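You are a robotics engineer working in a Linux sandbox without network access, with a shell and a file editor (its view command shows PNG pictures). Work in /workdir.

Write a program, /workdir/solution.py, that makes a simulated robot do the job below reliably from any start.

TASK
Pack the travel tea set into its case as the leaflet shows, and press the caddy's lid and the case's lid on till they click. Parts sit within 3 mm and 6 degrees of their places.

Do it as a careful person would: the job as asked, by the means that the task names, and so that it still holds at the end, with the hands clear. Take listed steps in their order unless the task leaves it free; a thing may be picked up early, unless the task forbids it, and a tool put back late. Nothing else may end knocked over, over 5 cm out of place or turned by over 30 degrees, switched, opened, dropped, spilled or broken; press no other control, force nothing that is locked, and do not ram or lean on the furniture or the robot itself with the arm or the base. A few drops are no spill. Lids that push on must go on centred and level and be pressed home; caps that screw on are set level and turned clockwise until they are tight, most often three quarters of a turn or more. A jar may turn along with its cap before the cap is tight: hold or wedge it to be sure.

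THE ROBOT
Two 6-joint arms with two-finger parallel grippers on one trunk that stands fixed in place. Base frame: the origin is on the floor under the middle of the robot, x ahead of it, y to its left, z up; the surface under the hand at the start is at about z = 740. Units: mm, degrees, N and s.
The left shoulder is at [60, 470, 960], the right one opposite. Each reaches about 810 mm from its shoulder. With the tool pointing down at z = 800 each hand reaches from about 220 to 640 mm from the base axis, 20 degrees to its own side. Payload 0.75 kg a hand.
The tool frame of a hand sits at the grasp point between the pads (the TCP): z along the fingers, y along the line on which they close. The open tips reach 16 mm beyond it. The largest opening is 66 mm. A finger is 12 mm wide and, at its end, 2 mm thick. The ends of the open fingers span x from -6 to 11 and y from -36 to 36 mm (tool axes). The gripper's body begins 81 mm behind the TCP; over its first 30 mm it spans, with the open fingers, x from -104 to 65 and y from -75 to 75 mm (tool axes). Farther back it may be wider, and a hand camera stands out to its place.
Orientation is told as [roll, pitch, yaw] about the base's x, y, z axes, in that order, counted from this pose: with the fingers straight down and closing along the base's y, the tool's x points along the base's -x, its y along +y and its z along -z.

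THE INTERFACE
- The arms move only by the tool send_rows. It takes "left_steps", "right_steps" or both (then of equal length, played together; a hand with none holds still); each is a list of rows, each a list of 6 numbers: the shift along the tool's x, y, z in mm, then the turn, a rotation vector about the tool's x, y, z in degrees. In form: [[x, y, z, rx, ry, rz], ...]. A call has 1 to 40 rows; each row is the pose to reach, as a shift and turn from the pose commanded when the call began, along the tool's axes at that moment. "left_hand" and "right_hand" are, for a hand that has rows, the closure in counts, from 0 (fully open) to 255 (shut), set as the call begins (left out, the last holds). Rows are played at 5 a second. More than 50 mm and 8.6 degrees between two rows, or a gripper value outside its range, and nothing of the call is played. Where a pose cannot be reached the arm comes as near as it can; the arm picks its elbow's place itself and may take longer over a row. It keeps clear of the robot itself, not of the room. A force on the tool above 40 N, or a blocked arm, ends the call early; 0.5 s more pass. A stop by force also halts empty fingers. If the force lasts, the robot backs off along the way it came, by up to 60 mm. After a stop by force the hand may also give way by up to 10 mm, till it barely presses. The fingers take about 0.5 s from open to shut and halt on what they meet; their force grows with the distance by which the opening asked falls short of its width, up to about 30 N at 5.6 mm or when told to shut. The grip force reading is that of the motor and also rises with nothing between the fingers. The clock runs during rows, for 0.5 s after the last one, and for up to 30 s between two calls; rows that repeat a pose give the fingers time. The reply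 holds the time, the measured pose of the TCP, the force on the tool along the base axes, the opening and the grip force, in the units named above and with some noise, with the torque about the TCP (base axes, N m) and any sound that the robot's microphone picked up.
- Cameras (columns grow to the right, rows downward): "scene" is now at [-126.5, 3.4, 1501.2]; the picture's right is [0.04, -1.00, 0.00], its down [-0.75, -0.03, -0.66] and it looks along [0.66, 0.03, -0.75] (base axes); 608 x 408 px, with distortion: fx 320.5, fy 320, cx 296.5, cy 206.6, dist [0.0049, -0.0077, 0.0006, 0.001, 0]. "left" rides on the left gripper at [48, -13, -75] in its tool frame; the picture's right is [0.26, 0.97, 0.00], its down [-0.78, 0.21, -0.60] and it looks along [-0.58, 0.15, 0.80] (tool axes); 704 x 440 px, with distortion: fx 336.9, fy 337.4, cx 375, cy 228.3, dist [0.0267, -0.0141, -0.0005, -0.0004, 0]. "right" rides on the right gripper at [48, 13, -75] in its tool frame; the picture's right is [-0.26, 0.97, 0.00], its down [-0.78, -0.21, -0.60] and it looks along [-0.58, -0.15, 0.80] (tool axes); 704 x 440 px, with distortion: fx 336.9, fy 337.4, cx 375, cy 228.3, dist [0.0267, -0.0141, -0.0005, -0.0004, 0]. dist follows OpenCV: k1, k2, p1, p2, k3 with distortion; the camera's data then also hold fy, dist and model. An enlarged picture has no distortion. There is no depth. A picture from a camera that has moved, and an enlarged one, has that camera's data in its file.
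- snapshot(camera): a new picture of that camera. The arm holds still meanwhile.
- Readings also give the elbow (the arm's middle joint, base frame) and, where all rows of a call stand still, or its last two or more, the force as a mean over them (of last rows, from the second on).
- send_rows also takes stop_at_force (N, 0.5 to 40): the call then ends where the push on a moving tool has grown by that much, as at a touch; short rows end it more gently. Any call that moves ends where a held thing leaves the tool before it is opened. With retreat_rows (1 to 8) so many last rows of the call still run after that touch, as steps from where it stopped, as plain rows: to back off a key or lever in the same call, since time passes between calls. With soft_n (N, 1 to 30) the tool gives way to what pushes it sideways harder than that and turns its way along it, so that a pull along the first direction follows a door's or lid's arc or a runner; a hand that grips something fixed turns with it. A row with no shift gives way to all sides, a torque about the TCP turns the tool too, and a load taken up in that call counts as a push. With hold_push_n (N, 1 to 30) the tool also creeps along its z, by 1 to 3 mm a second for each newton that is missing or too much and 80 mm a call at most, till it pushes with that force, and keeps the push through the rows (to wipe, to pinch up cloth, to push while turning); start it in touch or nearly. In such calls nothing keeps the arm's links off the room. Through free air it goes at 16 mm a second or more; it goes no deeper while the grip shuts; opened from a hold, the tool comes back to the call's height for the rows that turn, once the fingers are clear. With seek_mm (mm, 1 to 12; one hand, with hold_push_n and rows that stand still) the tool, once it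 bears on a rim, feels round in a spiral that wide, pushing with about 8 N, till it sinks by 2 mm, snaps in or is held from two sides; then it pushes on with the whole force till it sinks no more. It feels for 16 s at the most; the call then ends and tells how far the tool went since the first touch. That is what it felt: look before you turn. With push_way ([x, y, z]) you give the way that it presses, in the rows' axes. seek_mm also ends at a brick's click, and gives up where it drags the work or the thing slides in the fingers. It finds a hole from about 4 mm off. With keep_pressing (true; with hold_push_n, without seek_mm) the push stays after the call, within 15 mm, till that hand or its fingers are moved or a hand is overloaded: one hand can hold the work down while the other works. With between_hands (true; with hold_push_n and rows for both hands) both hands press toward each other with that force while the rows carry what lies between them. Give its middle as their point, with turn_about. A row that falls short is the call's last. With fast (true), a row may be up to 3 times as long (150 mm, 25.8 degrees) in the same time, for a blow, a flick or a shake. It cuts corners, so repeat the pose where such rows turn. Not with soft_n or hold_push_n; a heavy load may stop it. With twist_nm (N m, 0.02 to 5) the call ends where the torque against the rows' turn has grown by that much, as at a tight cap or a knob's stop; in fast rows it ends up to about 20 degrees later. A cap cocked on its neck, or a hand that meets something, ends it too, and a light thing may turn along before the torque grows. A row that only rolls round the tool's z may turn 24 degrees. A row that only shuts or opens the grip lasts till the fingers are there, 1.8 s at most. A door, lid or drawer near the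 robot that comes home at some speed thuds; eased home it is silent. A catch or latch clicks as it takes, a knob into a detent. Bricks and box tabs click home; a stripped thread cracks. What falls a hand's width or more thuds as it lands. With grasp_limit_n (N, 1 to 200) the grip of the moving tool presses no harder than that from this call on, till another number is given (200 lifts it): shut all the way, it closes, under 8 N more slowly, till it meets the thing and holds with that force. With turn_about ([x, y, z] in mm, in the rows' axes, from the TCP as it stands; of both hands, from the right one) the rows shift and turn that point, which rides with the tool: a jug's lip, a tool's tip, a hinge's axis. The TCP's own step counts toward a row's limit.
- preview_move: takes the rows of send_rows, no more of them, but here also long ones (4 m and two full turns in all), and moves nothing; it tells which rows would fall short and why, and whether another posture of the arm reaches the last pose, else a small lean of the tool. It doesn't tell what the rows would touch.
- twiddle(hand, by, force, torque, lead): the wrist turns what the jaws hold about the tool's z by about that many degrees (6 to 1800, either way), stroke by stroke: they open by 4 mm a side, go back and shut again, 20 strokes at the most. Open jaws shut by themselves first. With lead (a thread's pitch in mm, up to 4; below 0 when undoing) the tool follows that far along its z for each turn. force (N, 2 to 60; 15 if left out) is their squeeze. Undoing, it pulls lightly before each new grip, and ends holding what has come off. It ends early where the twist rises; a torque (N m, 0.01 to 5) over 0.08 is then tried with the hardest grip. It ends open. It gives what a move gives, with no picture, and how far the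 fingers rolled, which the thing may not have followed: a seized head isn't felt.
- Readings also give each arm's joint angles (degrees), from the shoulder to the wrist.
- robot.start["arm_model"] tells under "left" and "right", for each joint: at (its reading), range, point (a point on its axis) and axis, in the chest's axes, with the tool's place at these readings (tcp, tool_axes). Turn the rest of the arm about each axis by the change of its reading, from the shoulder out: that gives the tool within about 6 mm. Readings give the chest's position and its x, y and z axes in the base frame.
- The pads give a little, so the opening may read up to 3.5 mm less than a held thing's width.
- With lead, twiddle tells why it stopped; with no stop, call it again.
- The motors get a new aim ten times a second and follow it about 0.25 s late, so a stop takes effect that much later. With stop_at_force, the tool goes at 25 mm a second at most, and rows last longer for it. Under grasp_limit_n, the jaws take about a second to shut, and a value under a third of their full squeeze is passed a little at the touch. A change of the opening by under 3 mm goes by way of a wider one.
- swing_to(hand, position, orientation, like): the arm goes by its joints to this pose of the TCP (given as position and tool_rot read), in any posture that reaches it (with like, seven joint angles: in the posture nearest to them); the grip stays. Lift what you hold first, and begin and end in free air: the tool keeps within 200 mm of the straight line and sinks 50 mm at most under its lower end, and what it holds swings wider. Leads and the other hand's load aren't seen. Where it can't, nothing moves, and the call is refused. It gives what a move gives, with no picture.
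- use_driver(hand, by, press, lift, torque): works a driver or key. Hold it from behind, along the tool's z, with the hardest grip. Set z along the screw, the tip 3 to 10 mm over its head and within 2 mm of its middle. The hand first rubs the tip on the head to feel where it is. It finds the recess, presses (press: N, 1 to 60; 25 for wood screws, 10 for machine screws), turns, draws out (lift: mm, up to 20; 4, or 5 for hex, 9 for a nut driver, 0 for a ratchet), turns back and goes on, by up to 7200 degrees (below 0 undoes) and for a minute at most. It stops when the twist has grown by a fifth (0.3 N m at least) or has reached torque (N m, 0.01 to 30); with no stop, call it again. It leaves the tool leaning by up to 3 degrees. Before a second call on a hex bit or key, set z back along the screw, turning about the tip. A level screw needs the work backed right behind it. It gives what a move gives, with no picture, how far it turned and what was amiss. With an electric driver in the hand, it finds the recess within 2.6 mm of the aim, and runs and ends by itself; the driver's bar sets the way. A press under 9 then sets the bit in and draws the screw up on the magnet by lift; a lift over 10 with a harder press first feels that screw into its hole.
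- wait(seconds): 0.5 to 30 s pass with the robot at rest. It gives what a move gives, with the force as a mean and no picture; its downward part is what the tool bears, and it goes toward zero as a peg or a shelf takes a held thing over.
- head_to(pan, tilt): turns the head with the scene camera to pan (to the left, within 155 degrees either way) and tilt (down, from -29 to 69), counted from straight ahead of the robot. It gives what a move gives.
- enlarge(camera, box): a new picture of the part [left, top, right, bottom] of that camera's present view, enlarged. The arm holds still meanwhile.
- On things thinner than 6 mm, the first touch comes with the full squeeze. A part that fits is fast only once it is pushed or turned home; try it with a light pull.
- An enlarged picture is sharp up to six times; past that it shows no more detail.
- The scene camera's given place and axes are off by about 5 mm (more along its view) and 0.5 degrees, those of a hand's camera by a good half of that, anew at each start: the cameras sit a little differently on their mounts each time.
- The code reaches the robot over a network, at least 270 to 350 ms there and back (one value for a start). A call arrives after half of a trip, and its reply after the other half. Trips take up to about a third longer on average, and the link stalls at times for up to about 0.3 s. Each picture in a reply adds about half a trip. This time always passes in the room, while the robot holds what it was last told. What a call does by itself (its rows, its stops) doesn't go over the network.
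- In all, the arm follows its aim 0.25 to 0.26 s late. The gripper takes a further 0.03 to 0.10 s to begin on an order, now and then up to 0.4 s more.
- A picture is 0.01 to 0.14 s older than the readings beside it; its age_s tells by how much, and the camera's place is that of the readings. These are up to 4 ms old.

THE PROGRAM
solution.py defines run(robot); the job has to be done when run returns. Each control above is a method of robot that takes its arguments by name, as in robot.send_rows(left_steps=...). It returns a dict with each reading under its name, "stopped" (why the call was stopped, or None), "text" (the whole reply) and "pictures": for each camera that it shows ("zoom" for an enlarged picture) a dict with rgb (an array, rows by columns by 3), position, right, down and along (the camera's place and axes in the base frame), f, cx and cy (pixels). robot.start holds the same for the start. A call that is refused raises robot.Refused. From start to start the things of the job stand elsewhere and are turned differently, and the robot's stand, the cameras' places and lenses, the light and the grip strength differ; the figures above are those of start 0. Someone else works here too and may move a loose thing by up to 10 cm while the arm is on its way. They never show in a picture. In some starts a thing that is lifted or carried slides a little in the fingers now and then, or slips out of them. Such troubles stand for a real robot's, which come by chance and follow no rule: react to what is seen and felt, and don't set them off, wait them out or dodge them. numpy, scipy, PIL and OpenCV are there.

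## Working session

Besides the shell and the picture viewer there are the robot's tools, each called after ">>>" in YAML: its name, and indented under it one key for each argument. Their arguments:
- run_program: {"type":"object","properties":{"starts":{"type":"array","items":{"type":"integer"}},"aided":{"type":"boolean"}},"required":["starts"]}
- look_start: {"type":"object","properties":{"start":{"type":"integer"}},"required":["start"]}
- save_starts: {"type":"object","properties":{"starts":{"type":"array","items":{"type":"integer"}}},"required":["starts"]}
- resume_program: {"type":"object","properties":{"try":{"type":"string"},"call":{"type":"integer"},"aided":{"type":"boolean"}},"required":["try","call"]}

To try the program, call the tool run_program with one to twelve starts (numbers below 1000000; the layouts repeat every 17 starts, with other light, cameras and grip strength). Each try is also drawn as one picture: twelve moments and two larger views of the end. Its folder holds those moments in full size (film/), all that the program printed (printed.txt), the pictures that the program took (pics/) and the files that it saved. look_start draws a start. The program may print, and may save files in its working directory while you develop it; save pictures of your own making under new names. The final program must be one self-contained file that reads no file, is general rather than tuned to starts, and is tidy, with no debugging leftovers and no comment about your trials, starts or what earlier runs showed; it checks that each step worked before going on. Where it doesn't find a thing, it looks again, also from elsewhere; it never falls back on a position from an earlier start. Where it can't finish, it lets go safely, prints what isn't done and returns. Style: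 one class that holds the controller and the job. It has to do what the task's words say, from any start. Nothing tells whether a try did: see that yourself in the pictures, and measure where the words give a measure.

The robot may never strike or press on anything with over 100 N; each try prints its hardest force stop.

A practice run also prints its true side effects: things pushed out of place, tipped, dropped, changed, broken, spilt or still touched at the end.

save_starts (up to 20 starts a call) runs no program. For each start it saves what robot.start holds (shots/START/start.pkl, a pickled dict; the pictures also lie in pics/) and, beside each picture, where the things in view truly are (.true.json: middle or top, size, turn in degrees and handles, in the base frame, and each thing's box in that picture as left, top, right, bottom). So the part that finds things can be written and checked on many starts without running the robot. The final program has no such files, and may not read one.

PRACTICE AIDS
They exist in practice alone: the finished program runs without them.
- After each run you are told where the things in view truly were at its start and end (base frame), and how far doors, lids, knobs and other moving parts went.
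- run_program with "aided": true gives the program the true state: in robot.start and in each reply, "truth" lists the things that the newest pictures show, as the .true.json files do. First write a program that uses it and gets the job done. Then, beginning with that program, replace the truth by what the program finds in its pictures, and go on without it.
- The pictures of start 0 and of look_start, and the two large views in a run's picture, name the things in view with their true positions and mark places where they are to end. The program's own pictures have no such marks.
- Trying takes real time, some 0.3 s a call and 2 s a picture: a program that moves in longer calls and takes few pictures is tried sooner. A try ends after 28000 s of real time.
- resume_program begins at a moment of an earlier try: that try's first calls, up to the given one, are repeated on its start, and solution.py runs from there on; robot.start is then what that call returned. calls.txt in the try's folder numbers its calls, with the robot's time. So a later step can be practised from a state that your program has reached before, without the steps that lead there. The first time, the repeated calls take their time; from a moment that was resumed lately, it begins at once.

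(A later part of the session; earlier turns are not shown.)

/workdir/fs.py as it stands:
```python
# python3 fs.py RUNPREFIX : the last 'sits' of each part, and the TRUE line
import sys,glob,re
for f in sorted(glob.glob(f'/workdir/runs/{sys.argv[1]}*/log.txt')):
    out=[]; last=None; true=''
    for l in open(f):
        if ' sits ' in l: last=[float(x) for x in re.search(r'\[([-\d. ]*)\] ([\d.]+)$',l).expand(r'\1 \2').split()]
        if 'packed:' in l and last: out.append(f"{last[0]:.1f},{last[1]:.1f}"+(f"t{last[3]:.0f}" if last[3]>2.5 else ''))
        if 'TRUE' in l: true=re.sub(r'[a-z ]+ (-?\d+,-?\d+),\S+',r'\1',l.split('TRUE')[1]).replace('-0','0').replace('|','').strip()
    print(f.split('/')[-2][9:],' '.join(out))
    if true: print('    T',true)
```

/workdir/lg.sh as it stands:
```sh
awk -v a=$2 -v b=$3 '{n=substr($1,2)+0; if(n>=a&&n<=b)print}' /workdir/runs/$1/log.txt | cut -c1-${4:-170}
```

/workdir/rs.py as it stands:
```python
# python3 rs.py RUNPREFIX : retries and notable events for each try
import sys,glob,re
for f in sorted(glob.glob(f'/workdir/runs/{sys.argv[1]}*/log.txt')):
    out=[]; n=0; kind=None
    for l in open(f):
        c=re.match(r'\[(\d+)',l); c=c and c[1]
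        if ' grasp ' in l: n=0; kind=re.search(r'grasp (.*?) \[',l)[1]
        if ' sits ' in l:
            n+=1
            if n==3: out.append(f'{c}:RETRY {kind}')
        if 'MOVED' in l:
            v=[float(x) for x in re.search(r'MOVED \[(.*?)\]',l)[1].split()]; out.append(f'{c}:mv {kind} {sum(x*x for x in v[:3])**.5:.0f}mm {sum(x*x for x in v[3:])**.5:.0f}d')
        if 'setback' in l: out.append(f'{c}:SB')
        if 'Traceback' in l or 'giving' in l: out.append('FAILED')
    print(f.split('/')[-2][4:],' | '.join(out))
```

>>> run_program:
  starts: [69,73,55,68,78,79,80,81,82,83,84,85]
  aided: true

```text
start 69: the program ran to its end; ended at 928 s after 535 calls; force stops 0; side effects: none; picture: runs/028_start69/film.png
truly, at the start (base frame, mm): fitted travel case middle [564.0, 94.0, 759.0], turned 97.0 degrees; glass pitcher middle [362.0, -51.0, 767.0], turned -109.0 degrees; travel teapot middle [377.0, -201.0, 763.0], turned -103.0 degrees; china strainer middle [350.0, -326.0, 755.0], turned 16.0 degrees; travel teapot lid middle [396.0, 48.0, 754.0], turned 180.0 degrees; travel cup middle [482.0, 263.0, 755.0], turned -90.0 degrees; travel cup middle [570.0, 329.0, 755.0], turned -120.0 degrees; travel cup middle [619.0, 483.0, 755.0], turned 176.0 degrees; travel cup middle [437.0, 522.0, 755.0], turned -106.0 degrees; travel cup middle [475.0, 392.0, 755.0], turned 26.0 degrees; travel cup middle [532.0, 522.0, 755.0], turned -86.0 degrees; pocket caddy middle [398.0, 285.0, 769.0], turned -114.0 degrees; clay persimmon middle [328.0, 487.0, 755.0], turned -78.0 degrees; bamboo leaf scoop middle [377.0, 170.0, 748.0], turned -35.0 degrees; pocket caddy lid middle [325.0, 276.0, 748.0], turned 90.0 degrees; travel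 case lid middle [582.0, -197.0, 786.0], turned 45.0 degrees
truly, at the end (base frame, mm): fitted travel case middle [366.0, 12.0, 759.0], turned 91.0 degrees; travel teapot middle [347.0, -48.0, 790.0], turned -82.0 degrees; china strainer middle [347.0, -48.0, 793.0], turned 44.0 degrees; travel case lid middle [366.0, 12.0, 817.0], turned 91.0 degrees

start 73: the program ran to its end; ended at 1139 s after 626 calls; force stops 0; side effects: none; picture: runs/028_start73/film.png
truly, at the start (base frame, mm): fitted travel case middle [500.0, -47.0, 759.0], turned -77.0 degrees; glass pitcher middle [319.0, -221.0, 767.0], turned -51.0 degrees; travel teapot middle [318.0, -390.0, 763.0], turned -109.0 degrees; china strainer middle [401.0, -506.0, 755.0], turned 66.0 degrees; travel teapot lid middle [340.0, -89.0, 754.0], turned -47.0 degrees; travel cup middle [516.0, 128.0, 755.0], turned -105.0 degrees; travel cup middle [530.0, 209.0, 755.0], turned -3.0 degrees; travel cup middle [541.0, 344.0, 755.0], turned -10.0 degrees; travel cup middle [421.0, 168.0, 755.0], turned -55.0 degrees; travel cup middle [354.0, 30.0, 755.0], turned 72.0 degrees; travel cup middle [568.0, 439.0, 755.0], turned -9.0 degrees; pocket caddy middle [275.0, 15.0, 769.0], turned -60.0 degrees; clay persimmon middle [337.0, 401.0, 755.0], turned -152.0 degrees; bamboo leaf scoop middle [301.0, 153.0, 748.0], turned 37.0 degrees; pocket caddy lid middle [360.0, 272.0, 748.0], turned -91.0 degrees; travel case lid middle [569.0, -310.0, 786.0], turned -155.0 degrees
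truly, at the end (base frame, mm): fitted travel case middle [362.0, 13.0, 759.0], turned -89.0 degrees; glass pitcher middle [383.0, 74.0, 775.0], turned 21.0 degrees; travel teapot middle [382.0, 73.0, 790.0], turned -23.0 degrees; china strainer middle [381.0, 74.0, 793.0], turned 158.0 degrees; travel case lid middle [362.0, 13.0, 816.0], turned -90.0 degrees; red tea bar middle [355.0, 695.0, 752.0], turned -3.0 degrees; blue tea bar middle [432.0, 695.0, 752.0], turned 3.0 degrees; green tea bar middle [510.0, 695.0, 752.0], turned 0.0 degrees

start 55: the program ran to its end; ended at 1353 s after 725 calls; force stops 0; side effects: none; picture: runs/028_start55/film.png
truly, at the start (base frame, mm): fitted travel case middle [511.0, 57.0, 759.0], turned -93.0 degrees; glass pitcher middle [365.0, -103.0, 767.0], turned 14.0 degrees; travel teapot middle [492.0, -362.0, 763.0], turned 55.0 degrees; china strainer middle [341.0, -394.0, 755.0], turned -95.0 degrees; travel teapot lid middle [315.0, 4.0, 754.0], turned 75.0 degrees; travel cup middle [645.0, 35.0, 755.0], turned -42.0 degrees; travel cup middle [576.0, 419.0, 755.0], turned 155.0 degrees; travel cup middle [417.0, 280.0, 755.0], turned 116.0 degrees; travel cup middle [326.0, 334.0, 755.0], turned 161.0 degrees; travel cup middle [528.0, 322.0, 755.0], turned -28.0 degrees; travel cup middle [419.0, 429.0, 755.0], turned 13.0 degrees; pocket caddy middle [502.0, 238.0, 769.0], turned -165.0 degrees; clay persimmon middle [330.0, 413.0, 755.0], turned 98.0 degrees; bamboo leaf scoop middle [324.0, 116.0, 748.0], turned 123.0 degrees; pocket caddy lid middle [525.0, 519.0, 748.0], turned 65.0 degrees; travel case lid middle [574.0, -189.0, 786.0], turned 176.0 degrees
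truly, at the end (base frame, mm): fitted travel case middle [364.0, 9.0, 759.0], turned -91.0 degrees; glass pitcher middle [384.0, 70.0, 775.0], turned 59.0 degrees; travel teapot middle [384.0, 69.0, 790.0], turned 139.0 degrees; china strainer middle [385.0, 70.0, 793.0], turned -19.0 degrees; travel teapot lid middle [385.0, 69.0, 816.0], turned 72.0 degrees; travel cup middle [395.0, -63.0, 769.0], turned 45.0 degrees; travel cup middle [395.0, -63.0, 789.0], turned 109.0 degrees; travel cup middle [396.0, -3.0, 769.0], turned 73.0 degrees; travel cup middle [396.0, -3.0, 779.0], turned 129.0 degrees; travel cup middle [394.0, -63.0, 779.0], turned -75.0 degrees; travel cup middle [396.0, -4.0, 789.0], turned -47.0 degrees; pocket caddy middle [388.0, 201.0, 762.0], turned 133.0 degrees; clay persimmon middle [330.0, 413.0, 755.0], turned 98.0 degrees; bamboo leaf scoop middle [447.0, 581.0, 748.0], turned -164.0 degrees; pocket caddy lid middle [525.0, 519.0, 748.0], turned 65.0 degrees; travel case lid middle [574.0, -189.0, 786.0], turned 176.0 degrees
[53] setback: the scoop is not where it was.
[164] setback: the teapot is not where it was.
[480] setback: the caddy slipped out of the fingers.
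[532] setback: the fingers did not close on the caddy.
[557] setback: the fingers did not get down round the caddy.
[580] setback: the fingers did not close on the caddy.
[604] setback: the fingers did not get down round the caddy.
[627] setback: the fingers did not close on the caddy.
[651] setback: the fingers did not get down round the caddy.
[677] setback: the fingers did not close on the caddy.
[700] setback: the fingers did not close on the caddy.
[722] setback: the fingers did not close on the caddy.
[722] giving up: the fingers did not close on the caddy. Not done: caddy, ca

start 68: the program ran to its end; ended at 1009 s after 590 calls; force stops 0; side effects: none; picture: runs/028_start68/film.png
truly, at the start (base frame, mm): fitted travel case middle [525.0, -20.0, 759.0], turned -90.0 degrees; glass pitcher middle [369.0, -205.0, 767.0], turned -94.0 degrees; travel teapot middle [378.0, -345.0, 763.0], turned -100.0 degrees; china strainer middle [418.0, -506.0, 755.0], turned -179.0 degrees; travel teapot lid middle [352.0, -73.0, 754.0], turned -162.0 degrees; travel cup middle [652.0, 153.0, 755.0], turned 75.0 degrees; travel cup middle [426.0, 393.0, 755.0], turned -159.0 degrees; travel cup middle [525.0, 281.0, 755.0], turned -41.0 degrees; travel cup middle [372.0, 109.0, 755.0], turned -96.0 degrees; travel cup middle [316.0, 384.0, 755.0], turned -176.0 degrees; travel cup middle [522.0, 387.0, 755.0], turned 65.0 degrees; pocket caddy middle [323.0, 227.0, 769.0], turned -166.0 degrees; clay persimmon middle [375.0, 42.0, 755.0], turned 166.0 degrees; bamboo leaf scoop middle [296.0, -252.0, 748.0], turned -100.0 degrees; pocket caddy lid middle [441.0, 250.0, 748.0], turned -180.0 degrees; travel case lid middle [582.0, -300.0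, 786.0], turned 158.0 degrees
truly, at the end (base frame, mm): fitted travel case middle [363.0, 8.0, 759.0], turned -89.0 degrees; glass pitcher middle [382.0, 69.0, 775.0], turned -10.0 degrees; travel teapot middle [382.0, 70.0, 790.0], turned -19.0 degrees; china strainer middle [382.0, 70.0, 793.0], turned -90.0 degrees; bamboo leaf scoop middle [319.0, 63.0, 779.0], turned -89.0 degrees; travel case lid middle [363.0, 8.0, 816.0], turned -89.0 degrees; red tea bar middle [405.0, 695.0, 752.0], turned -3.0 degrees; blue tea bar middle [482.0, 695.0, 752.0], turned 3.0 degrees
[24] setback: the teapot lid is not where it was.

start 78: the program ran to its end; ended at 1024 s after 577 calls; force stops 0; side effects: none; picture: runs/028_start78/film.png
truly, at the start (base frame, mm): fitted travel case middle [556.0, 7.0, 759.0], turned 94.0 degrees; glass pitcher middle [403.0, -211.0, 767.0], turned 139.0 degrees; travel teapot middle [368.0, -336.0, 763.0], turned -76.0 degrees; china strainer middle [471.0, -478.0, 755.0], turned -151.0 degrees; travel teapot lid middle [381.0, -30.0, 754.0], turned 68.0 degrees; travel cup middle [523.0, 176.0, 755.0], turned -103.0 degrees; travel cup middle [317.0, 123.0, 755.0], turned -92.0 degrees; travel cup middle [394.0, 72.0, 755.0], turned 7.0 degrees; travel cup middle [411.0, 183.0, 755.0], turned 43.0 degrees; travel cup middle [467.0, 297.0, 755.0], turned -162.0 degrees; travel cup middle [447.0, 388.0, 755.0], turned 180.0 degrees; pocket caddy middle [341.0, -115.0, 769.0], turned 119.0 degrees; clay persimmon middle [338.0, 404.0, 755.0], turned 52.0 degrees; bamboo leaf scoop middle [634.0, 202.0, 748.0], turned -96.0 degrees; pocket caddy lid middle [587.0, 353.0, 748.0], turned -152.0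 degrees; travel case lid middle [621.0, -335.0, 786.0], turned 7.0 degrees
truly, at the end (base frame, mm): fitted travel case middle [368.0, 9.0, 759.0], turned 91.0 degrees; glass pitcher middle [349.0, -52.0, 775.0], turned 162.0 degrees; travel teapot middle [348.0, -52.0, 790.0], turned -40.0 degrees; china strainer middle [348.0, -51.0, 793.0], turned -101.0 degrees; travel case lid middle [367.0, 9.0, 817.0], turned 91.0 degrees; red tea bar middle [405.0, 695.0, 752.0], turned -3.0 degrees; blue tea bar middle [482.0, 695.0, 752.0], turned 3.0 degrees

start 79: the program ran to its end; ended at 1099 s after 632 calls; force stops 0; side effects: none; picture: runs/028_start79/film.png
truly, at the start (base frame, mm): fitted travel case middle [492.0, 25.0, 759.0], turned -94.0 degrees; glass pitcher middle [295.0, -78.0, 767.0], turned -85.0 degrees; travel teapot middle [336.0, -315.0, 763.0], turned 28.0 degrees; china strainer middle [474.0, -285.0, 755.0], turned 133.0 degrees; travel teapot lid middle [359.0, -194.0, 754.0], turned -63.0 degrees; travel cup middle [562.0, 190.0, 755.0], turned 23.0 degrees; travel cup middle [500.0, 406.0, 755.0], turned 165.0 degrees; travel cup middle [432.0, 230.0, 755.0], turned 115.0 degrees; travel cup middle [281.0, 159.0, 755.0], turned 14.0 degrees; travel cup middle [316.0, 482.0, 755.0], turned 114.0 degrees; travel cup middle [545.0, 322.0, 755.0], turned -7.0 degrees; pocket caddy middle [339.0, 42.0, 769.0], turned 115.0 degrees; clay persimmon middle [336.0, 279.0, 755.0], turned 48.0 degrees; bamboo leaf scoop middle [352.0, 134.0, 748.0], turned -93.0 degrees; pocket caddy lid middle [377.0, 365.0, 748.0], turned 122.0 degrees; travel case lid middle [619.0, -228.0, 786.0], turned -87.0 degrees
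truly, at the end (base frame, mm): fitted travel case middle [370.0, 7.0, 759.0], turned -91.0 degrees; travel teapot middle [390.0, 68.0, 790.0], turned 121.0 degrees; china strainer middle [391.0, 68.0, 793.0], turned -169.0 degrees; travel case lid middle [370.0, 7.0, 817.0], turned -91.0 degrees; red tea bar middle [355.0, 745.0, 752.0], turned -3.0 degrees; blue tea bar middle [432.0, 745.0, 752.0], turned 3.0 degrees

start 80: the program ran to its end; ended at 1019 s after 577 calls; force stops 0; side effects: none; picture: runs/028_start80/film.png
truly, at the start (base frame, mm): fitted travel case middle [559.0, 38.0, 759.0], turned 90.0 degrees; glass pitcher middle [345.0, -234.0, 767.0], turned -56.0 degrees; travel teapot middle [404.0, -336.0, 763.0], turned 179.0 degrees; china strainer middle [445.0, -443.0, 755.0], turned -99.0 degrees; travel teapot lid middle [399.0, -99.0, 754.0], turned 43.0 degrees; travel cup middle [398.0, 231.0, 755.0], turned -62.0 degrees; travel cup middle [620.0, 428.0, 755.0], turned 86.0 degrees; travel cup middle [501.0, 292.0, 755.0], turned 111.0 degrees; travel cup middle [412.0, 143.0, 755.0], turned -168.0 degrees; travel cup middle [478.0, 426.0, 755.0], turned -63.0 degrees; travel cup middle [532.0, 202.0, 755.0], turned 92.0 degrees; pocket caddy middle [314.0, 290.0, 769.0], turned -67.0 degrees; clay persimmon middle [359.0, 400.0, 755.0], turned 158.0 degrees; bamboo leaf scoop middle [386.0, 65.0, 748.0], turned -8.0 degrees; pocket caddy lid middle [330.0, 131.0, 748.0], turned -22.0 degrees; travel case lid middle [631.0, -225.0, 786.0], turned -161.0 degrees
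truly, at the end (base frame, mm): fitted travel case middle [363.0, 12.0, 759.0], turned 90.0 degrees; travel case lid middle [363.0, 12.0, 816.0], turned -90.0 degrees; red tea bar middle [405.0, 695.0, 752.0], turned -3.0 degrees; blue tea bar middle [482.0, 695.0, 752.0], turned 3.0 degrees
[348] setback: the cup is not where it was.

start 81: the program ran to its end; ended at 917 s after 515 calls; force stops 0; side effects: none; picture: runs/028_start81/film.png
truly, at the start (base frame, mm): fitted travel case middle [558.0, 63.0, 759.0], turned 100.0 degrees; glass pitcher middle [431.0, -369.0, 767.0], turned 78.0 degrees; travel teapot middle [331.0, -9.0, 763.0], turned -89.0 degrees; china strainer middle [334.0, -376.0, 755.0], turned 175.0 degrees; travel teapot lid middle [352.0, 110.0, 754.0], turned 49.0 degrees; travel cup middle [550.0, 244.0, 755.0], turned -103.0 degrees; travel cup middle [402.0, 429.0, 755.0], turned -2.0 degrees; travel cup middle [546.0, 575.0, 755.0], turned -61.0 degrees; travel cup middle [573.0, 354.0, 755.0], turned -122.0 degrees; travel cup middle [414.0, 299.0, 755.0], turned 166.0 degrees; travel cup middle [510.0, 476.0, 755.0], turned -76.0 degrees; pocket caddy middle [606.0, 441.0, 769.0], turned 161.0 degrees; clay persimmon middle [404.0, 193.0, 755.0], turned 176.0 degrees; bamboo leaf scoop middle [383.0, -110.0, 748.0], turned -81.0 degrees; pocket caddy lid middle [338.0, 256.0, 748.0], turned 1.0 degrees; travel case lid middle [619.0, -267.0, 786.0], turned -118.0 degrees
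truly, at the end (base frame, mm): fitted travel case middle [362.0, 11.0, 759.0], turned 90.0 degrees; glass pitcher middle [342.0, -50.0, 775.0], turned 124.0 degrees; china strainer middle [341.0, -50.0, 793.0], turned -132.0 degrees; travel case lid middle [362.0, 11.0, 817.0], turned 90.0 degrees

start 82: the program ran to its end; ended at 1108 s after 626 calls; force stops 0; side effects: none; picture: runs/028_start82/film.png
truly, at the start (base frame, mm): fitted travel case middle [567.0, 12.0, 759.0], turned -167.0 degrees; glass pitcher middle [299.0, -49.0, 767.0], turned -104.0 degrees; travel teapot middle [337.0, -199.0, 763.0], turned -137.0 degrees; china strainer middle [376.0, -343.0, 755.0], turned -124.0 degrees; travel teapot lid middle [291.0, 66.0, 754.0], turned -107.0 degrees; travel cup middle [285.0, 317.0, 755.0], turned 13.0 degrees; travel cup middle [409.0, 172.0, 755.0], turned -73.0 degrees; travel cup middle [544.0, 348.0, 755.0], turned 57.0 degrees; travel cup middle [412.0, 346.0, 755.0], turned 125.0 degrees; travel cup middle [546.0, 450.0, 755.0], turned 110.0 degrees; travel cup middle [452.0, 526.0, 755.0], turned -86.0 degrees; pocket caddy middle [554.0, 163.0, 769.0], turned -25.0 degrees; clay persimmon middle [366.0, 493.0, 755.0], turned -69.0 degrees; bamboo leaf scoop middle [304.0, 229.0, 748.0], turned -32.0 degrees; pocket caddy lid middle [282.0, 440.0, 748.0], turned 70.0 degrees; travel case lid middle [558.0, -183.0, 786.0], turned -173.0 degrees
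truly, at the end (base frame, mm): fitted travel case middle [370.0, 13.0, 759.0], turned -89.0 degrees; travel case lid middle [370.0, 14.0, 817.0], turned -89.0 degrees
[568] setback: the case lid is not where it was.

start 83: the program ran to its end; ended at 1081 s after 616 calls; force stops 0; side effects: none; picture: runs/028_start83/film.png
truly, at the start (base frame, mm): fitted travel case middle [552.0, -26.0, 759.0], turned -92.0 degrees; glass pitcher middle [327.0, -133.0, 767.0], turned 100.0 degrees; travel teapot middle [550.0, -461.0, 763.0], turned 166.0 degrees; china strainer middle [364.0, -322.0, 755.0], turned 4.0 degrees; travel teapot lid middle [373.0, -22.0, 754.0], turned 121.0 degrees; travel cup middle [392.0, 89.0, 755.0], turned -116.0 degrees; travel cup middle [608.0, 235.0, 755.0], turned -86.0 degrees; travel cup middle [525.0, 330.0, 755.0], turned -10.0 degrees; travel cup middle [500.0, 159.0, 755.0], turned -159.0 degrees; travel cup middle [330.0, 379.0, 755.0], turned 34.0 degrees; travel cup middle [429.0, 442.0, 755.0], turned 22.0 degrees; pocket caddy middle [442.0, 245.0, 769.0], turned 161.0 degrees; clay persimmon middle [310.0, 83.0, 755.0], turned 84.0 degrees; bamboo leaf scoop middle [308.0, 231.0, 748.0], turned -102.0 degrees; pocket caddy lid middle [533.0, 236.0, 748.0], turned -171.0 degrees; travel case lid middle [564.0, -285.0, 786.0], turned 9.0 degrees
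truly, at the end (base frame, mm): fitted travel case middle [366.0, 38.0, 759.0], turned -89.0 degrees; travel teapot middle [384.0, 98.0, 790.0], turned -124.0 degrees; china strainer middle [384.0, 99.0, 793.0], turned 14.0 degrees; travel teapot lid middle [385.0, 99.0, 816.0], turned 108.0 degrees; travel case lid middle [366.0, 38.0, 816.0], turned 91.0 degrees; red tea bar middle [405.0, 695.0, 752.0], turned -3.0 degrees; blue tea bar middle [482.0, 695.0, 752.0], turned 3.0 degrees
[176] setback: the teapot is not where it was.

start 84: the program ran to its end; ended at 1020 s after 560 calls; force stops 0; side effects: none; picture: runs/028_start84/film.png
truly, at the start (base frame, mm): fitted travel case middle [553.0, 14.0, 759.0], turned -100.0 degrees; glass pitcher middle [367.0, -435.0, 767.0], turned 17.0 degrees; travel teapot middle [342.0, -233.0, 763.0], turned -62.0 degrees; china strainer middle [554.0, -174.0, 755.0], turned 74.0 degrees; travel teapot lid middle [319.0, -101.0, 754.0], turned -179.0 degrees; travel cup middle [324.0, 278.0, 755.0], turned 13.0 degrees; travel cup middle [602.0, 212.0, 755.0], turned 22.0 degrees; travel cup middle [367.0, 166.0, 755.0], turned 122.0 degrees; travel cup middle [406.0, -113.0, 755.0], turned 112.0 degrees; travel cup middle [402.0, 379.0, 755.0], turned -144.0 degrees; travel cup middle [509.0, 294.0, 755.0], turned -71.0 degrees; pocket caddy middle [523.0, 206.0, 769.0], turned -89.0 degrees; clay persimmon middle [590.0, 415.0, 755.0], turned -88.0 degrees; bamboo leaf scoop middle [380.0, 27.0, 748.0], turned 34.0 degrees; pocket caddy lid middle [514.0, 378.0, 748.0], turned -41.0 degrees; travel case lid middle [541.0, -383.0, 786.0], turned -178.0 degrees
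truly, at the end (base frame, mm): fitted travel case middle [367.0, 12.0, 759.0], turned -91.0 degrees; travel case lid middle [367.0, 12.0, 817.0], turned -91.0 degrees; red tea bar middle [405.0, 695.0, 752.0], turned -3.0 degrees; blue tea bar middle [482.0, 695.0, 752.0], turned 3.0 degrees
[390] setback: the caddy is not where it was.

start 85: the program ran to its end; ended at 1021 s after 591 calls; force stops 0; side effects: none; picture: runs/028_start85/film.png
truly, at the start (base frame, mm): fitted travel case middle [525.0, -20.0, 759.0], turned -90.0 degrees; glass pitcher middle [369.0, -205.0, 767.0], turned -94.0 degrees; travel teapot middle [378.0, -345.0, 763.0], turned -100.0 degrees; china strainer middle [418.0, -506.0, 755.0], turned -179.0 degrees; travel teapot lid middle [352.0, -73.0, 754.0], turned -162.0 degrees; travel cup middle [652.0, 153.0, 755.0], turned 75.0 degrees; travel cup middle [426.0, 393.0, 755.0], turned -159.0 degrees; travel cup middle [525.0, 281.0, 755.0], turned -41.0 degrees; travel cup middle [372.0, 109.0, 755.0], turned -96.0 degrees; travel cup middle [316.0, 384.0, 755.0], turned -176.0 degrees; travel cup middle [522.0, 387.0, 755.0], turned 65.0 degrees; pocket caddy middle [323.0, 227.0, 769.0], turned -166.0 degrees; clay persimmon middle [375.0, 42.0, 755.0], turned 166.0 degrees; bamboo leaf scoop middle [296.0, -252.0, 748.0], turned -100.0 degrees; pocket caddy lid middle [441.0, 250.0, 748.0], turned -180.0 degrees; travel case lid middle [582.0, -300.0, 786.0], turned 158.0 degrees
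truly, at the end (base frame, mm): fitted travel case middle [362.0, 9.0, 759.0], turned -89.0 degrees; glass pitcher middle [382.0, 71.0, 775.0], turned -22.0 degrees; travel teapot middle [382.0, 70.0, 790.0], turned -37.0 degrees; china strainer middle [382.0, 70.0, 793.0], turned -90.0 degrees; bamboo leaf scoop middle [318.0, 64.0, 779.0], turned -89.0 degrees; travel case lid middle [362.0, 9.0, 817.0], turned -89.0 degrees; red tea bar middle [405.0, 695.0, 752.0], turned -3.0 degrees; blue tea bar middle [482.0, 695.0, 752.0], turned 3.0 degrees
```

```bash
cd /workdir; python3 rs.py 028; python3 fs.py 028; python3 slips.py 028; bash lg.sh 028_start55 462 535 190
```

```text
start55 53:SB | 164:SB | 370:mv cup 3mm 5d | 480:SB | 523:mv caddy 9mm 3d | 525:mv caddy 10mm 1d | 532:SB | 548:mv caddy 11mm 6d | 557:SB | 573:mv caddy 9mm 3d | 575:mv caddy 10mm 1d | 580:SB | 596:mv caddy 10mm 5d | 604:SB | 620:mv caddy 8mm 3d | 622:mv caddy 10mm 1d | 627:SB | 643:mv caddy 10mm 6d | 651:SB | 667:mv caddy 8mm 3d | 669:mv caddy 9mm 1d | 677:SB | 693:mv caddy 7mm 2d | 695:mv caddy 9mm 1d | 700:SB | 716:mv caddy 3mm 4d | 718:mv caddy 9mm 1d | 722:SB | FAILED | FAILED
start68 24:SB | 127:mv pitcher 5mm 2d | 277:mv cup 7mm 2d | 392:RETRY cup
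start69 444:mv scoop 4mm 2d
start73 397:RETRY cup | 595:mv case lid 7mm 0d
start78 215:mv strainer 3mm 5d
start79 321:RETRY cup
start80 348:SB | 466:RETRY caddy lid
start81 
start82 419:RETRY cup | 568:SB
start83 176:SB
start84 390:SB
start85 
55 -0.4,0.6 -0.2,-1.8 0.4,-0.4 0.4,-0.3 -0.6,0.5 -0.4,-0.0 -0.4,-0.3 -1.1,0.3 -0.5,-0.9 -0.7,-0.1
68 0.6,0.7 -0.1,-0.5 -0.0,-0.0 0.2,0.5 0.1,-0.3 0.2,-0.1 0.5,-1.3 0.2,-0.3 -0.8,-0.4 -0.1,0.2 -0.7,0.4 0.4,0.2 -0.3,-0.6 0.9,0.4 -0.1,0.2
    T 0,0 -1,0 -1,0 -1,0 0,0 0,-1 0,0 0,0 0,0 -1,0 -1,-1 -2,1 0,-1 -1,-1
69 1.6,0.3 0.0,0.2 0.5,1.2 0.7,-0.3 0.9,-0.6 -0.0,0.7 -0.0,-0.4 -0.6,0.6 -0.6,0.0 -0.4,-0.5 -0.4,0.2 -0.1,-0.7 -0.2,0.1 0.0,0.6 0.5,0.8
    T 1,0 1,0 1,0 0,0 0,-1 1,-1 1,0 1,0 0,0 1,0 0,0 1,0 1,0 0,0
73 -0.5,0.8 -0.5,0.0 -1.5,-0.0 0.3,0.3 1.1,-0.1 -0.1,-0.4 0.0,-0.5 1.0,-0.1 0.2,-1.3 1.1,-0.4 -1.2,0.6 0.0,0.4 0.3,-0.2 0.5,-0.1 -0.3,0.5
    T 0,2 1,1 0,0 1,1 1,1 2,0 1,1 1,2 2,1 2,1 0,-1 0,1 0,1 0,-1
78 -0.3,-0.6 2.2,-0.3 -0.4,0.3 0.4,0.7 0.1,-0.6 0.3,-0.7 -0.1,0.2 1.2,-1.3 0.1,0.1 1.1,-1.1 -0.2,1.0 -0.4,-0.5 0.7,-0.7 0.4,0.7 -1.4,-1.7
    T 0,-1 0,0 1,0 0,0 0,-1 0,-2 -1,-1 1,0 2,0 2,1 0,0 1,0 0,-1 0,0
79 0.4,1.1 -0.5,0.4 -0.7,0.7 -0.2,1.2 -0.3,-0.3 0.1,-0.3 0.3,-1.0 -1.0,1.3 0.0,-0.9 -0.7,0.8 -0.4,0.5 0.5,0.5 -0.1,-0.7 -0.6,0.3 0.4,-0.0
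    T 0,-2 0,-2 0,-1 0,-1 -1,0 1,1 0,0 0,0 -2,-1 -2,0 1,0 0,-1 1,0 1,1
80 1.7,-0.3 0.3,-0.0 0.4,0.4 0.0,0.4 -0.1,-0.5 0.4,-0.6 0.5,-0.4 -0.3,-0.1 0.8,-1.2 0.0,-0.8 -0.9,0.1 0.2,-0.2 -0.7,0.4 -0.2,0.6 -0.0,0.1
    T 0,0 0,0 0,0 -1,0 -1,0 -1,0 0,1 -1,0 -1,0 0,0 1,0 1,1 0,0
81 0.2,-1.5 -0.4,0.1 -0.5,0.6 0.3,-0.4 -0.2,0.7 -0.2,-0.0 -0.9,1.2 -0.1,0.5 -0.4,1.1 -0.5,0.6 -0.7,0.3 -0.5,-0.1 -0.4,0.2 0.9,-0.0 0.0,0.3
    T 0,0 1,0 0,0 0,0 0,-1 1,-2 1,-1 1,-1 1,-1 1,-1 1,0 0,-1 0,0 1,0
82 0.3,0.4 0.2,0.2 -0.4,1.0 0.2,-0.2 0.2,1.1 0.5,1.1 0.2,1.3 0.1,0.9 -0.4,1.8 0.1,0.9 -1.4,-0.4 -0.3,0.5 0.2,-0.5 -0.2,0.2 -0.0,0.8
    T -1,2 -1,1 -1,0 -1,0 -1,0 -1,0 -1,0 -2,1 -2,0 -1,0 -1,0 -1,0 0,0 -1,0
83 0.3,0.8 -0.2,0.2 -0.9,-0.1 -0.2,0.0 -0.5,0.3 -0.1,1.2 -0.8,0.8 0.0,0.3 -1.2,0.6 -0.2,1.1 -0.7,0.4 -0.1,0.3 0.3,0.4 0.3,0.0 -0.0,0.5
    T 0,0 1,-1 0,-1 0,0 0,0 -1,1 -1,0 -2,0 -1,1 -1,-1 -1,0 -1,0 -1,0 -1,0
84 -0.8,-0.0 -0.2,0.5 -1.5,-0.0 -0.3,0.9 -0.2,-0.1 -0.9,-0.4 0.5,0.2 -0.4,-0.0 -0.5,-0.1 -0.5,-0.4 -0.6,-0.8 -0.1,-0.3 -0.0,-0.5 -0.8,-0.9 -0.3,-0.1
    T 0,-1 0,-2 0,-2 0,-1 0,-1 0,-1 0,0 0,0 0,-1 0,-1 1,-1 2,-1 1,0 1,-1
85 -1.3,0.2 0.6,-0.7 0.5,-0.5 0.2,0.1 0.7,0.2 -0.7,0.7 0.2,-0.3 -1.1,0.8 -0.2,-1.0 -0.5,0.7 -0.4,-0.6 0.2,-0.2 -0.4,-0.7 0.4,-0.5 0.5,-0.0
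    T -1,1 0,1 0,1 0,0 1,0 2,0 0,-1 1,1 -1,-1 -1,-1 -1,-1 0,0 0,-1 -1,-1
028_start55 480 caddy pick#17 calls+3 t+7.3 moved [ -84. -124.  104.] from [503. 231. 792.] row 19 / 35  -> [388. 201. 762.] tilt 90
[465 841s]   lower 4.5 [-0.4  0.2 -0.3  0.2  0.1 -0. ]
[466 841s]     see case 0.73/36 [4.6 2. 0.3] t1/0 | cup 0.68/44 [4.8 2.4 1. ] t1/0 | cup 0.69/75 [5.5 2.2 0.6] t1/0
[466 841s]   sits cup [-0.9  0.2  4.1] 0.6
[470 847s]     see case 0.76/46 [4.5 1.7 0.2] t1/0 | cup 0.77/90 [5.6 1.6 0.3] t0/0
[470 847s]   sits cup [-0.7 -0.1 -0.1] 0.4
[470 847s] packed: cup
[470 847s]   grasp caddy [505. 242.] left lean 10 cost 17
[472 851s]     see caddy 0.77/148 [ 2.8 3.5 -0.4] t0/0
[474 854s]     see caddy 0.75/142 [ 2.7 3.6 -0.2] t0/0
[477 861s]    width 41.7
[479 863s]     see caddy 0.76/129 [ 3.5 3.9 -0.2] t0/1
[480 868s]   STOPPED stopped in row 19 (left hand): the held thing left the tool; the commanded pose is now the measured one
[480 868s] setback: the caddy slipped out of the fingers.
[489 873s]     identify 5 lost ['caddy'] case 0.77/274 [3.9 1.5 0.7] t0/0 | scoop 0.80/167 [-1.1 5.1 0.6] t0/0
[491 884s]     identify 2 lost ['caddy'] persimmon 0.65/43 [ 0.1 2.4 -0. ] t0/0 | scoop 0.75/102 [-1.1 5.1 0.6] t0/0
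[493 891s]     identify 1 lost ['caddy'] case 0.71/85 [4.1 1.7 0.5] t0/0
[495 898s]     identify 3 lost ['caddy'] caddy lid 0.68/168 [ 0.1 5.3 -0. ] t0/0 | persimmon 0.49/52 [ 0.1 2.4 -0. ] t0/0
[497 905s]     identify 3 lost ['caddy'] case 0.80/164 [4. 1.7 0.6] t0/0 | persimmon 0.69/47 [ 0.  2.4 -0. ] t0/0
[499 912s]     identify 2 lost ['caddy'] scoop 0.81/167 [-1.1 4.9 0.6] t0/0 | caddy lid 0.61/170 [-0.  5.1 -0. ] t0/0
[501 919s]     identify 1 lost ['caddy'] caddy lid 0.68/63 [-0.  5.1 -0. ] t0/0
[505 929s]     identify 0 lost ['caddy'] 
[507 935s]     identify 1 lost ['caddy'] case 0.74/89 [4.2 1.7 0.5] t0/0
[509 942s]     identify 0 lost ['caddy'] 
[511 950s]     identify 0 lost ['caddy'] 
[513 957s]     identify 0 lost ['caddy'] 
[515 964s]     identify 1 lost ['caddy'] case lid 0.68/283 [ 5.8 4. -0.2] t0/0
[519 976s]   sits caddy [-12.5  -0.3  16.2] 2.8
[519 976s]   grasp caddy [324. -61.] right lean 0 cost 1
[523 987s]   MOVED [-5.3 -6.5  2.3 -3.   0.2 -0. ] 0.12 0.52
[523 987s]     see case 0.74/222 [4.2 1.7 0.6] t0/0 | caddy 0.41/144 [ -53.5 -263.7  9.1] t3/90 | caddy 0.51/126 [ -62.4 -262.6  31.9] t3/90 | caddy 0.52/126 [ -64.4 -269.7  26.2] t2/90
[525 990s]   MOVED [-0.8 -4.5  8.5  1.  -0.8 -0.5] 0.15 0.53
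[525 990s]     see caddy 0.53/122 [ -62.6 -268.7  16.7] t1/90
[532 1002s] setback: the fingers did not close on the caddy.
```

View /workdir/runs/028_start55/film.png

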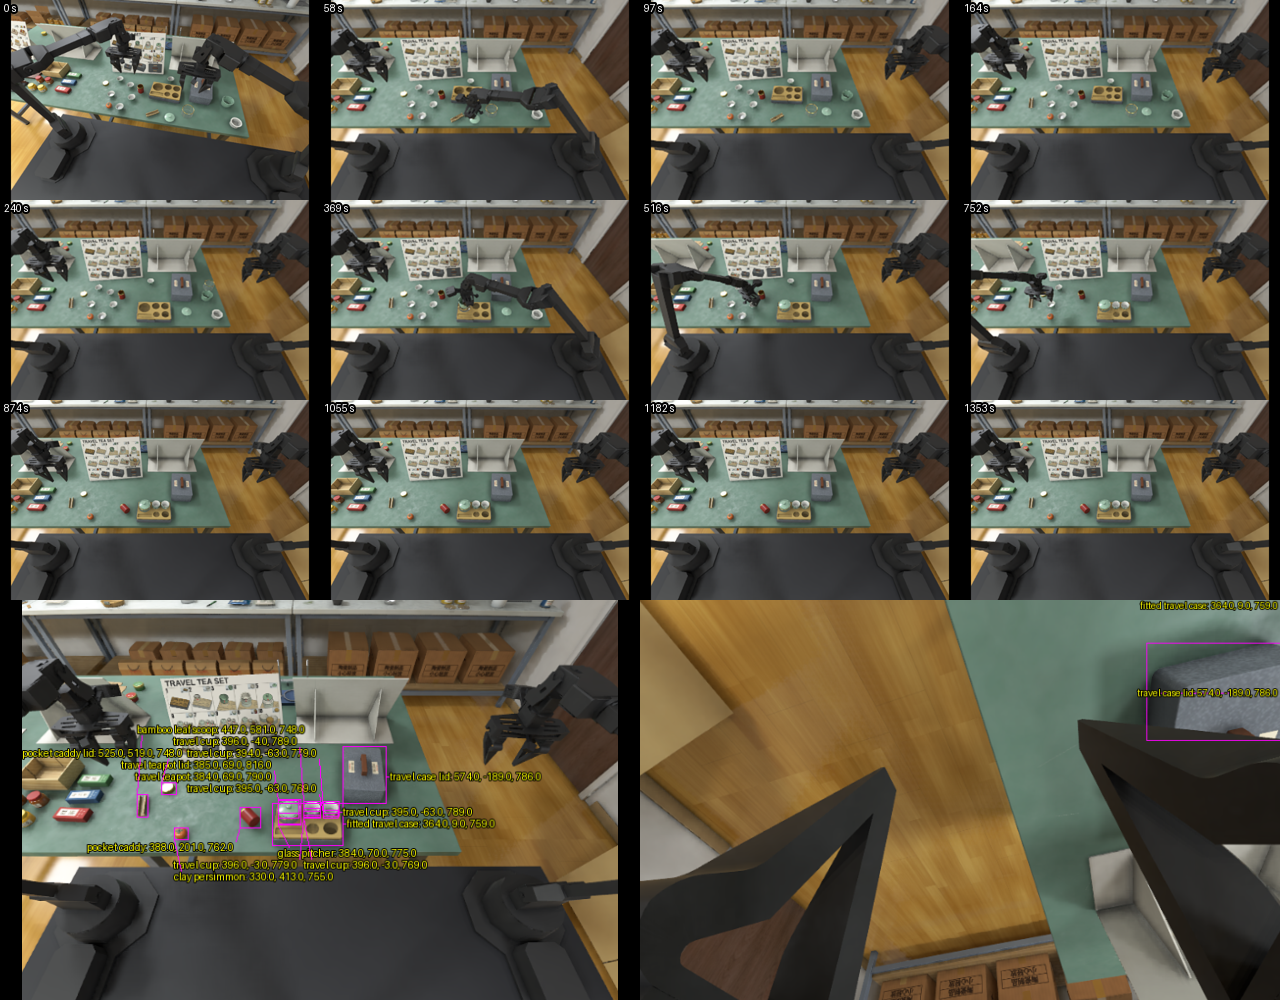

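```bash
cd /workdir && python3 slips.py 02; ls runs | wc -l; grep -c "" runs/02[3-8]*/log.txt | wc -l
```

```text
023_start19 145 strainer pick#6 calls+3 t+5.0 moved [-10. 122.  86.] from [ 394. -414.  780.] row 8  / 17  -> [ 383. -376.  755.] tilt 0
023_start24 354 cup pick#13 calls+1 t+2.7 moved [ 0.  0. 24.] from [466. 238. 776.] row 5  / 5  -> [464. 236. 755.] tilt 0
023_start31 32 teapot lid pick#1 calls+3 t+5.2 moved [138. 163.  36.] from [290.  58. 774.] row 9  / 11  -> [339. 122. 754.] tilt 0
024_start47 289 cup pick#11 calls+3 t+5.0 moved [ -81. -104.   78.] from [578. 351. 778.] row 8  / 15  -> [570. 344. 755.] tilt 0
024_start47 602 case lid pick#22 calls+1 t+1.9 moved [ 2.  1. 33.] from [ 621. -264.  830.]  / 5  -> [ 618. -267.  786.] tilt 0
024_start48 154 teapot pick#6 calls+1 t+1.9 moved [-1. -0. 26.] from [ 308. -178.  794.]  / 5  -> [ 335. -199.  763.] tilt 0
025_start55 32 teapot lid pick#1 calls+1 t+2.5 moved [ 0.  1. 26.] from [327.  -5. 777.] row 5  / 5  -> [317.   3. 754.] tilt 0
027_start68 144 teapot pick#6 calls+3 t+4.9 moved [ -0. 103.  76.] from [ 364. -313.  792.] row 8  / 17  -> [ 341. -289.  763.] tilt 0
027_start69 31 pitcher pick#1 calls+3 t+5.1 moved [  47. -108.  112.] from [332. -24. 795.] row 8  / 15 thud -> [110. -31. 175.] tilt 90
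027_start76 388 caddy pick#14 calls+3 t+5.2 moved [  -3. -150.   70.] from [384. 408. 792.] row 8  / 12  -> [381. 345. 769.] tilt 0
027_start77 160 teapot pick#6 calls+3 t+5.1 moved [ -0. 133.  77.] from [ 345. -283.  792.] row 8  / 14  -> [ 328. -257.  763.] tilt 0
028_start55 480 caddy pick#17 calls+3 t+7.3 moved [ -84. -124.  104.] from [503. 231. 792.] row 19 / 35  -> [388. 201. 762.] tilt 90
113
60
```

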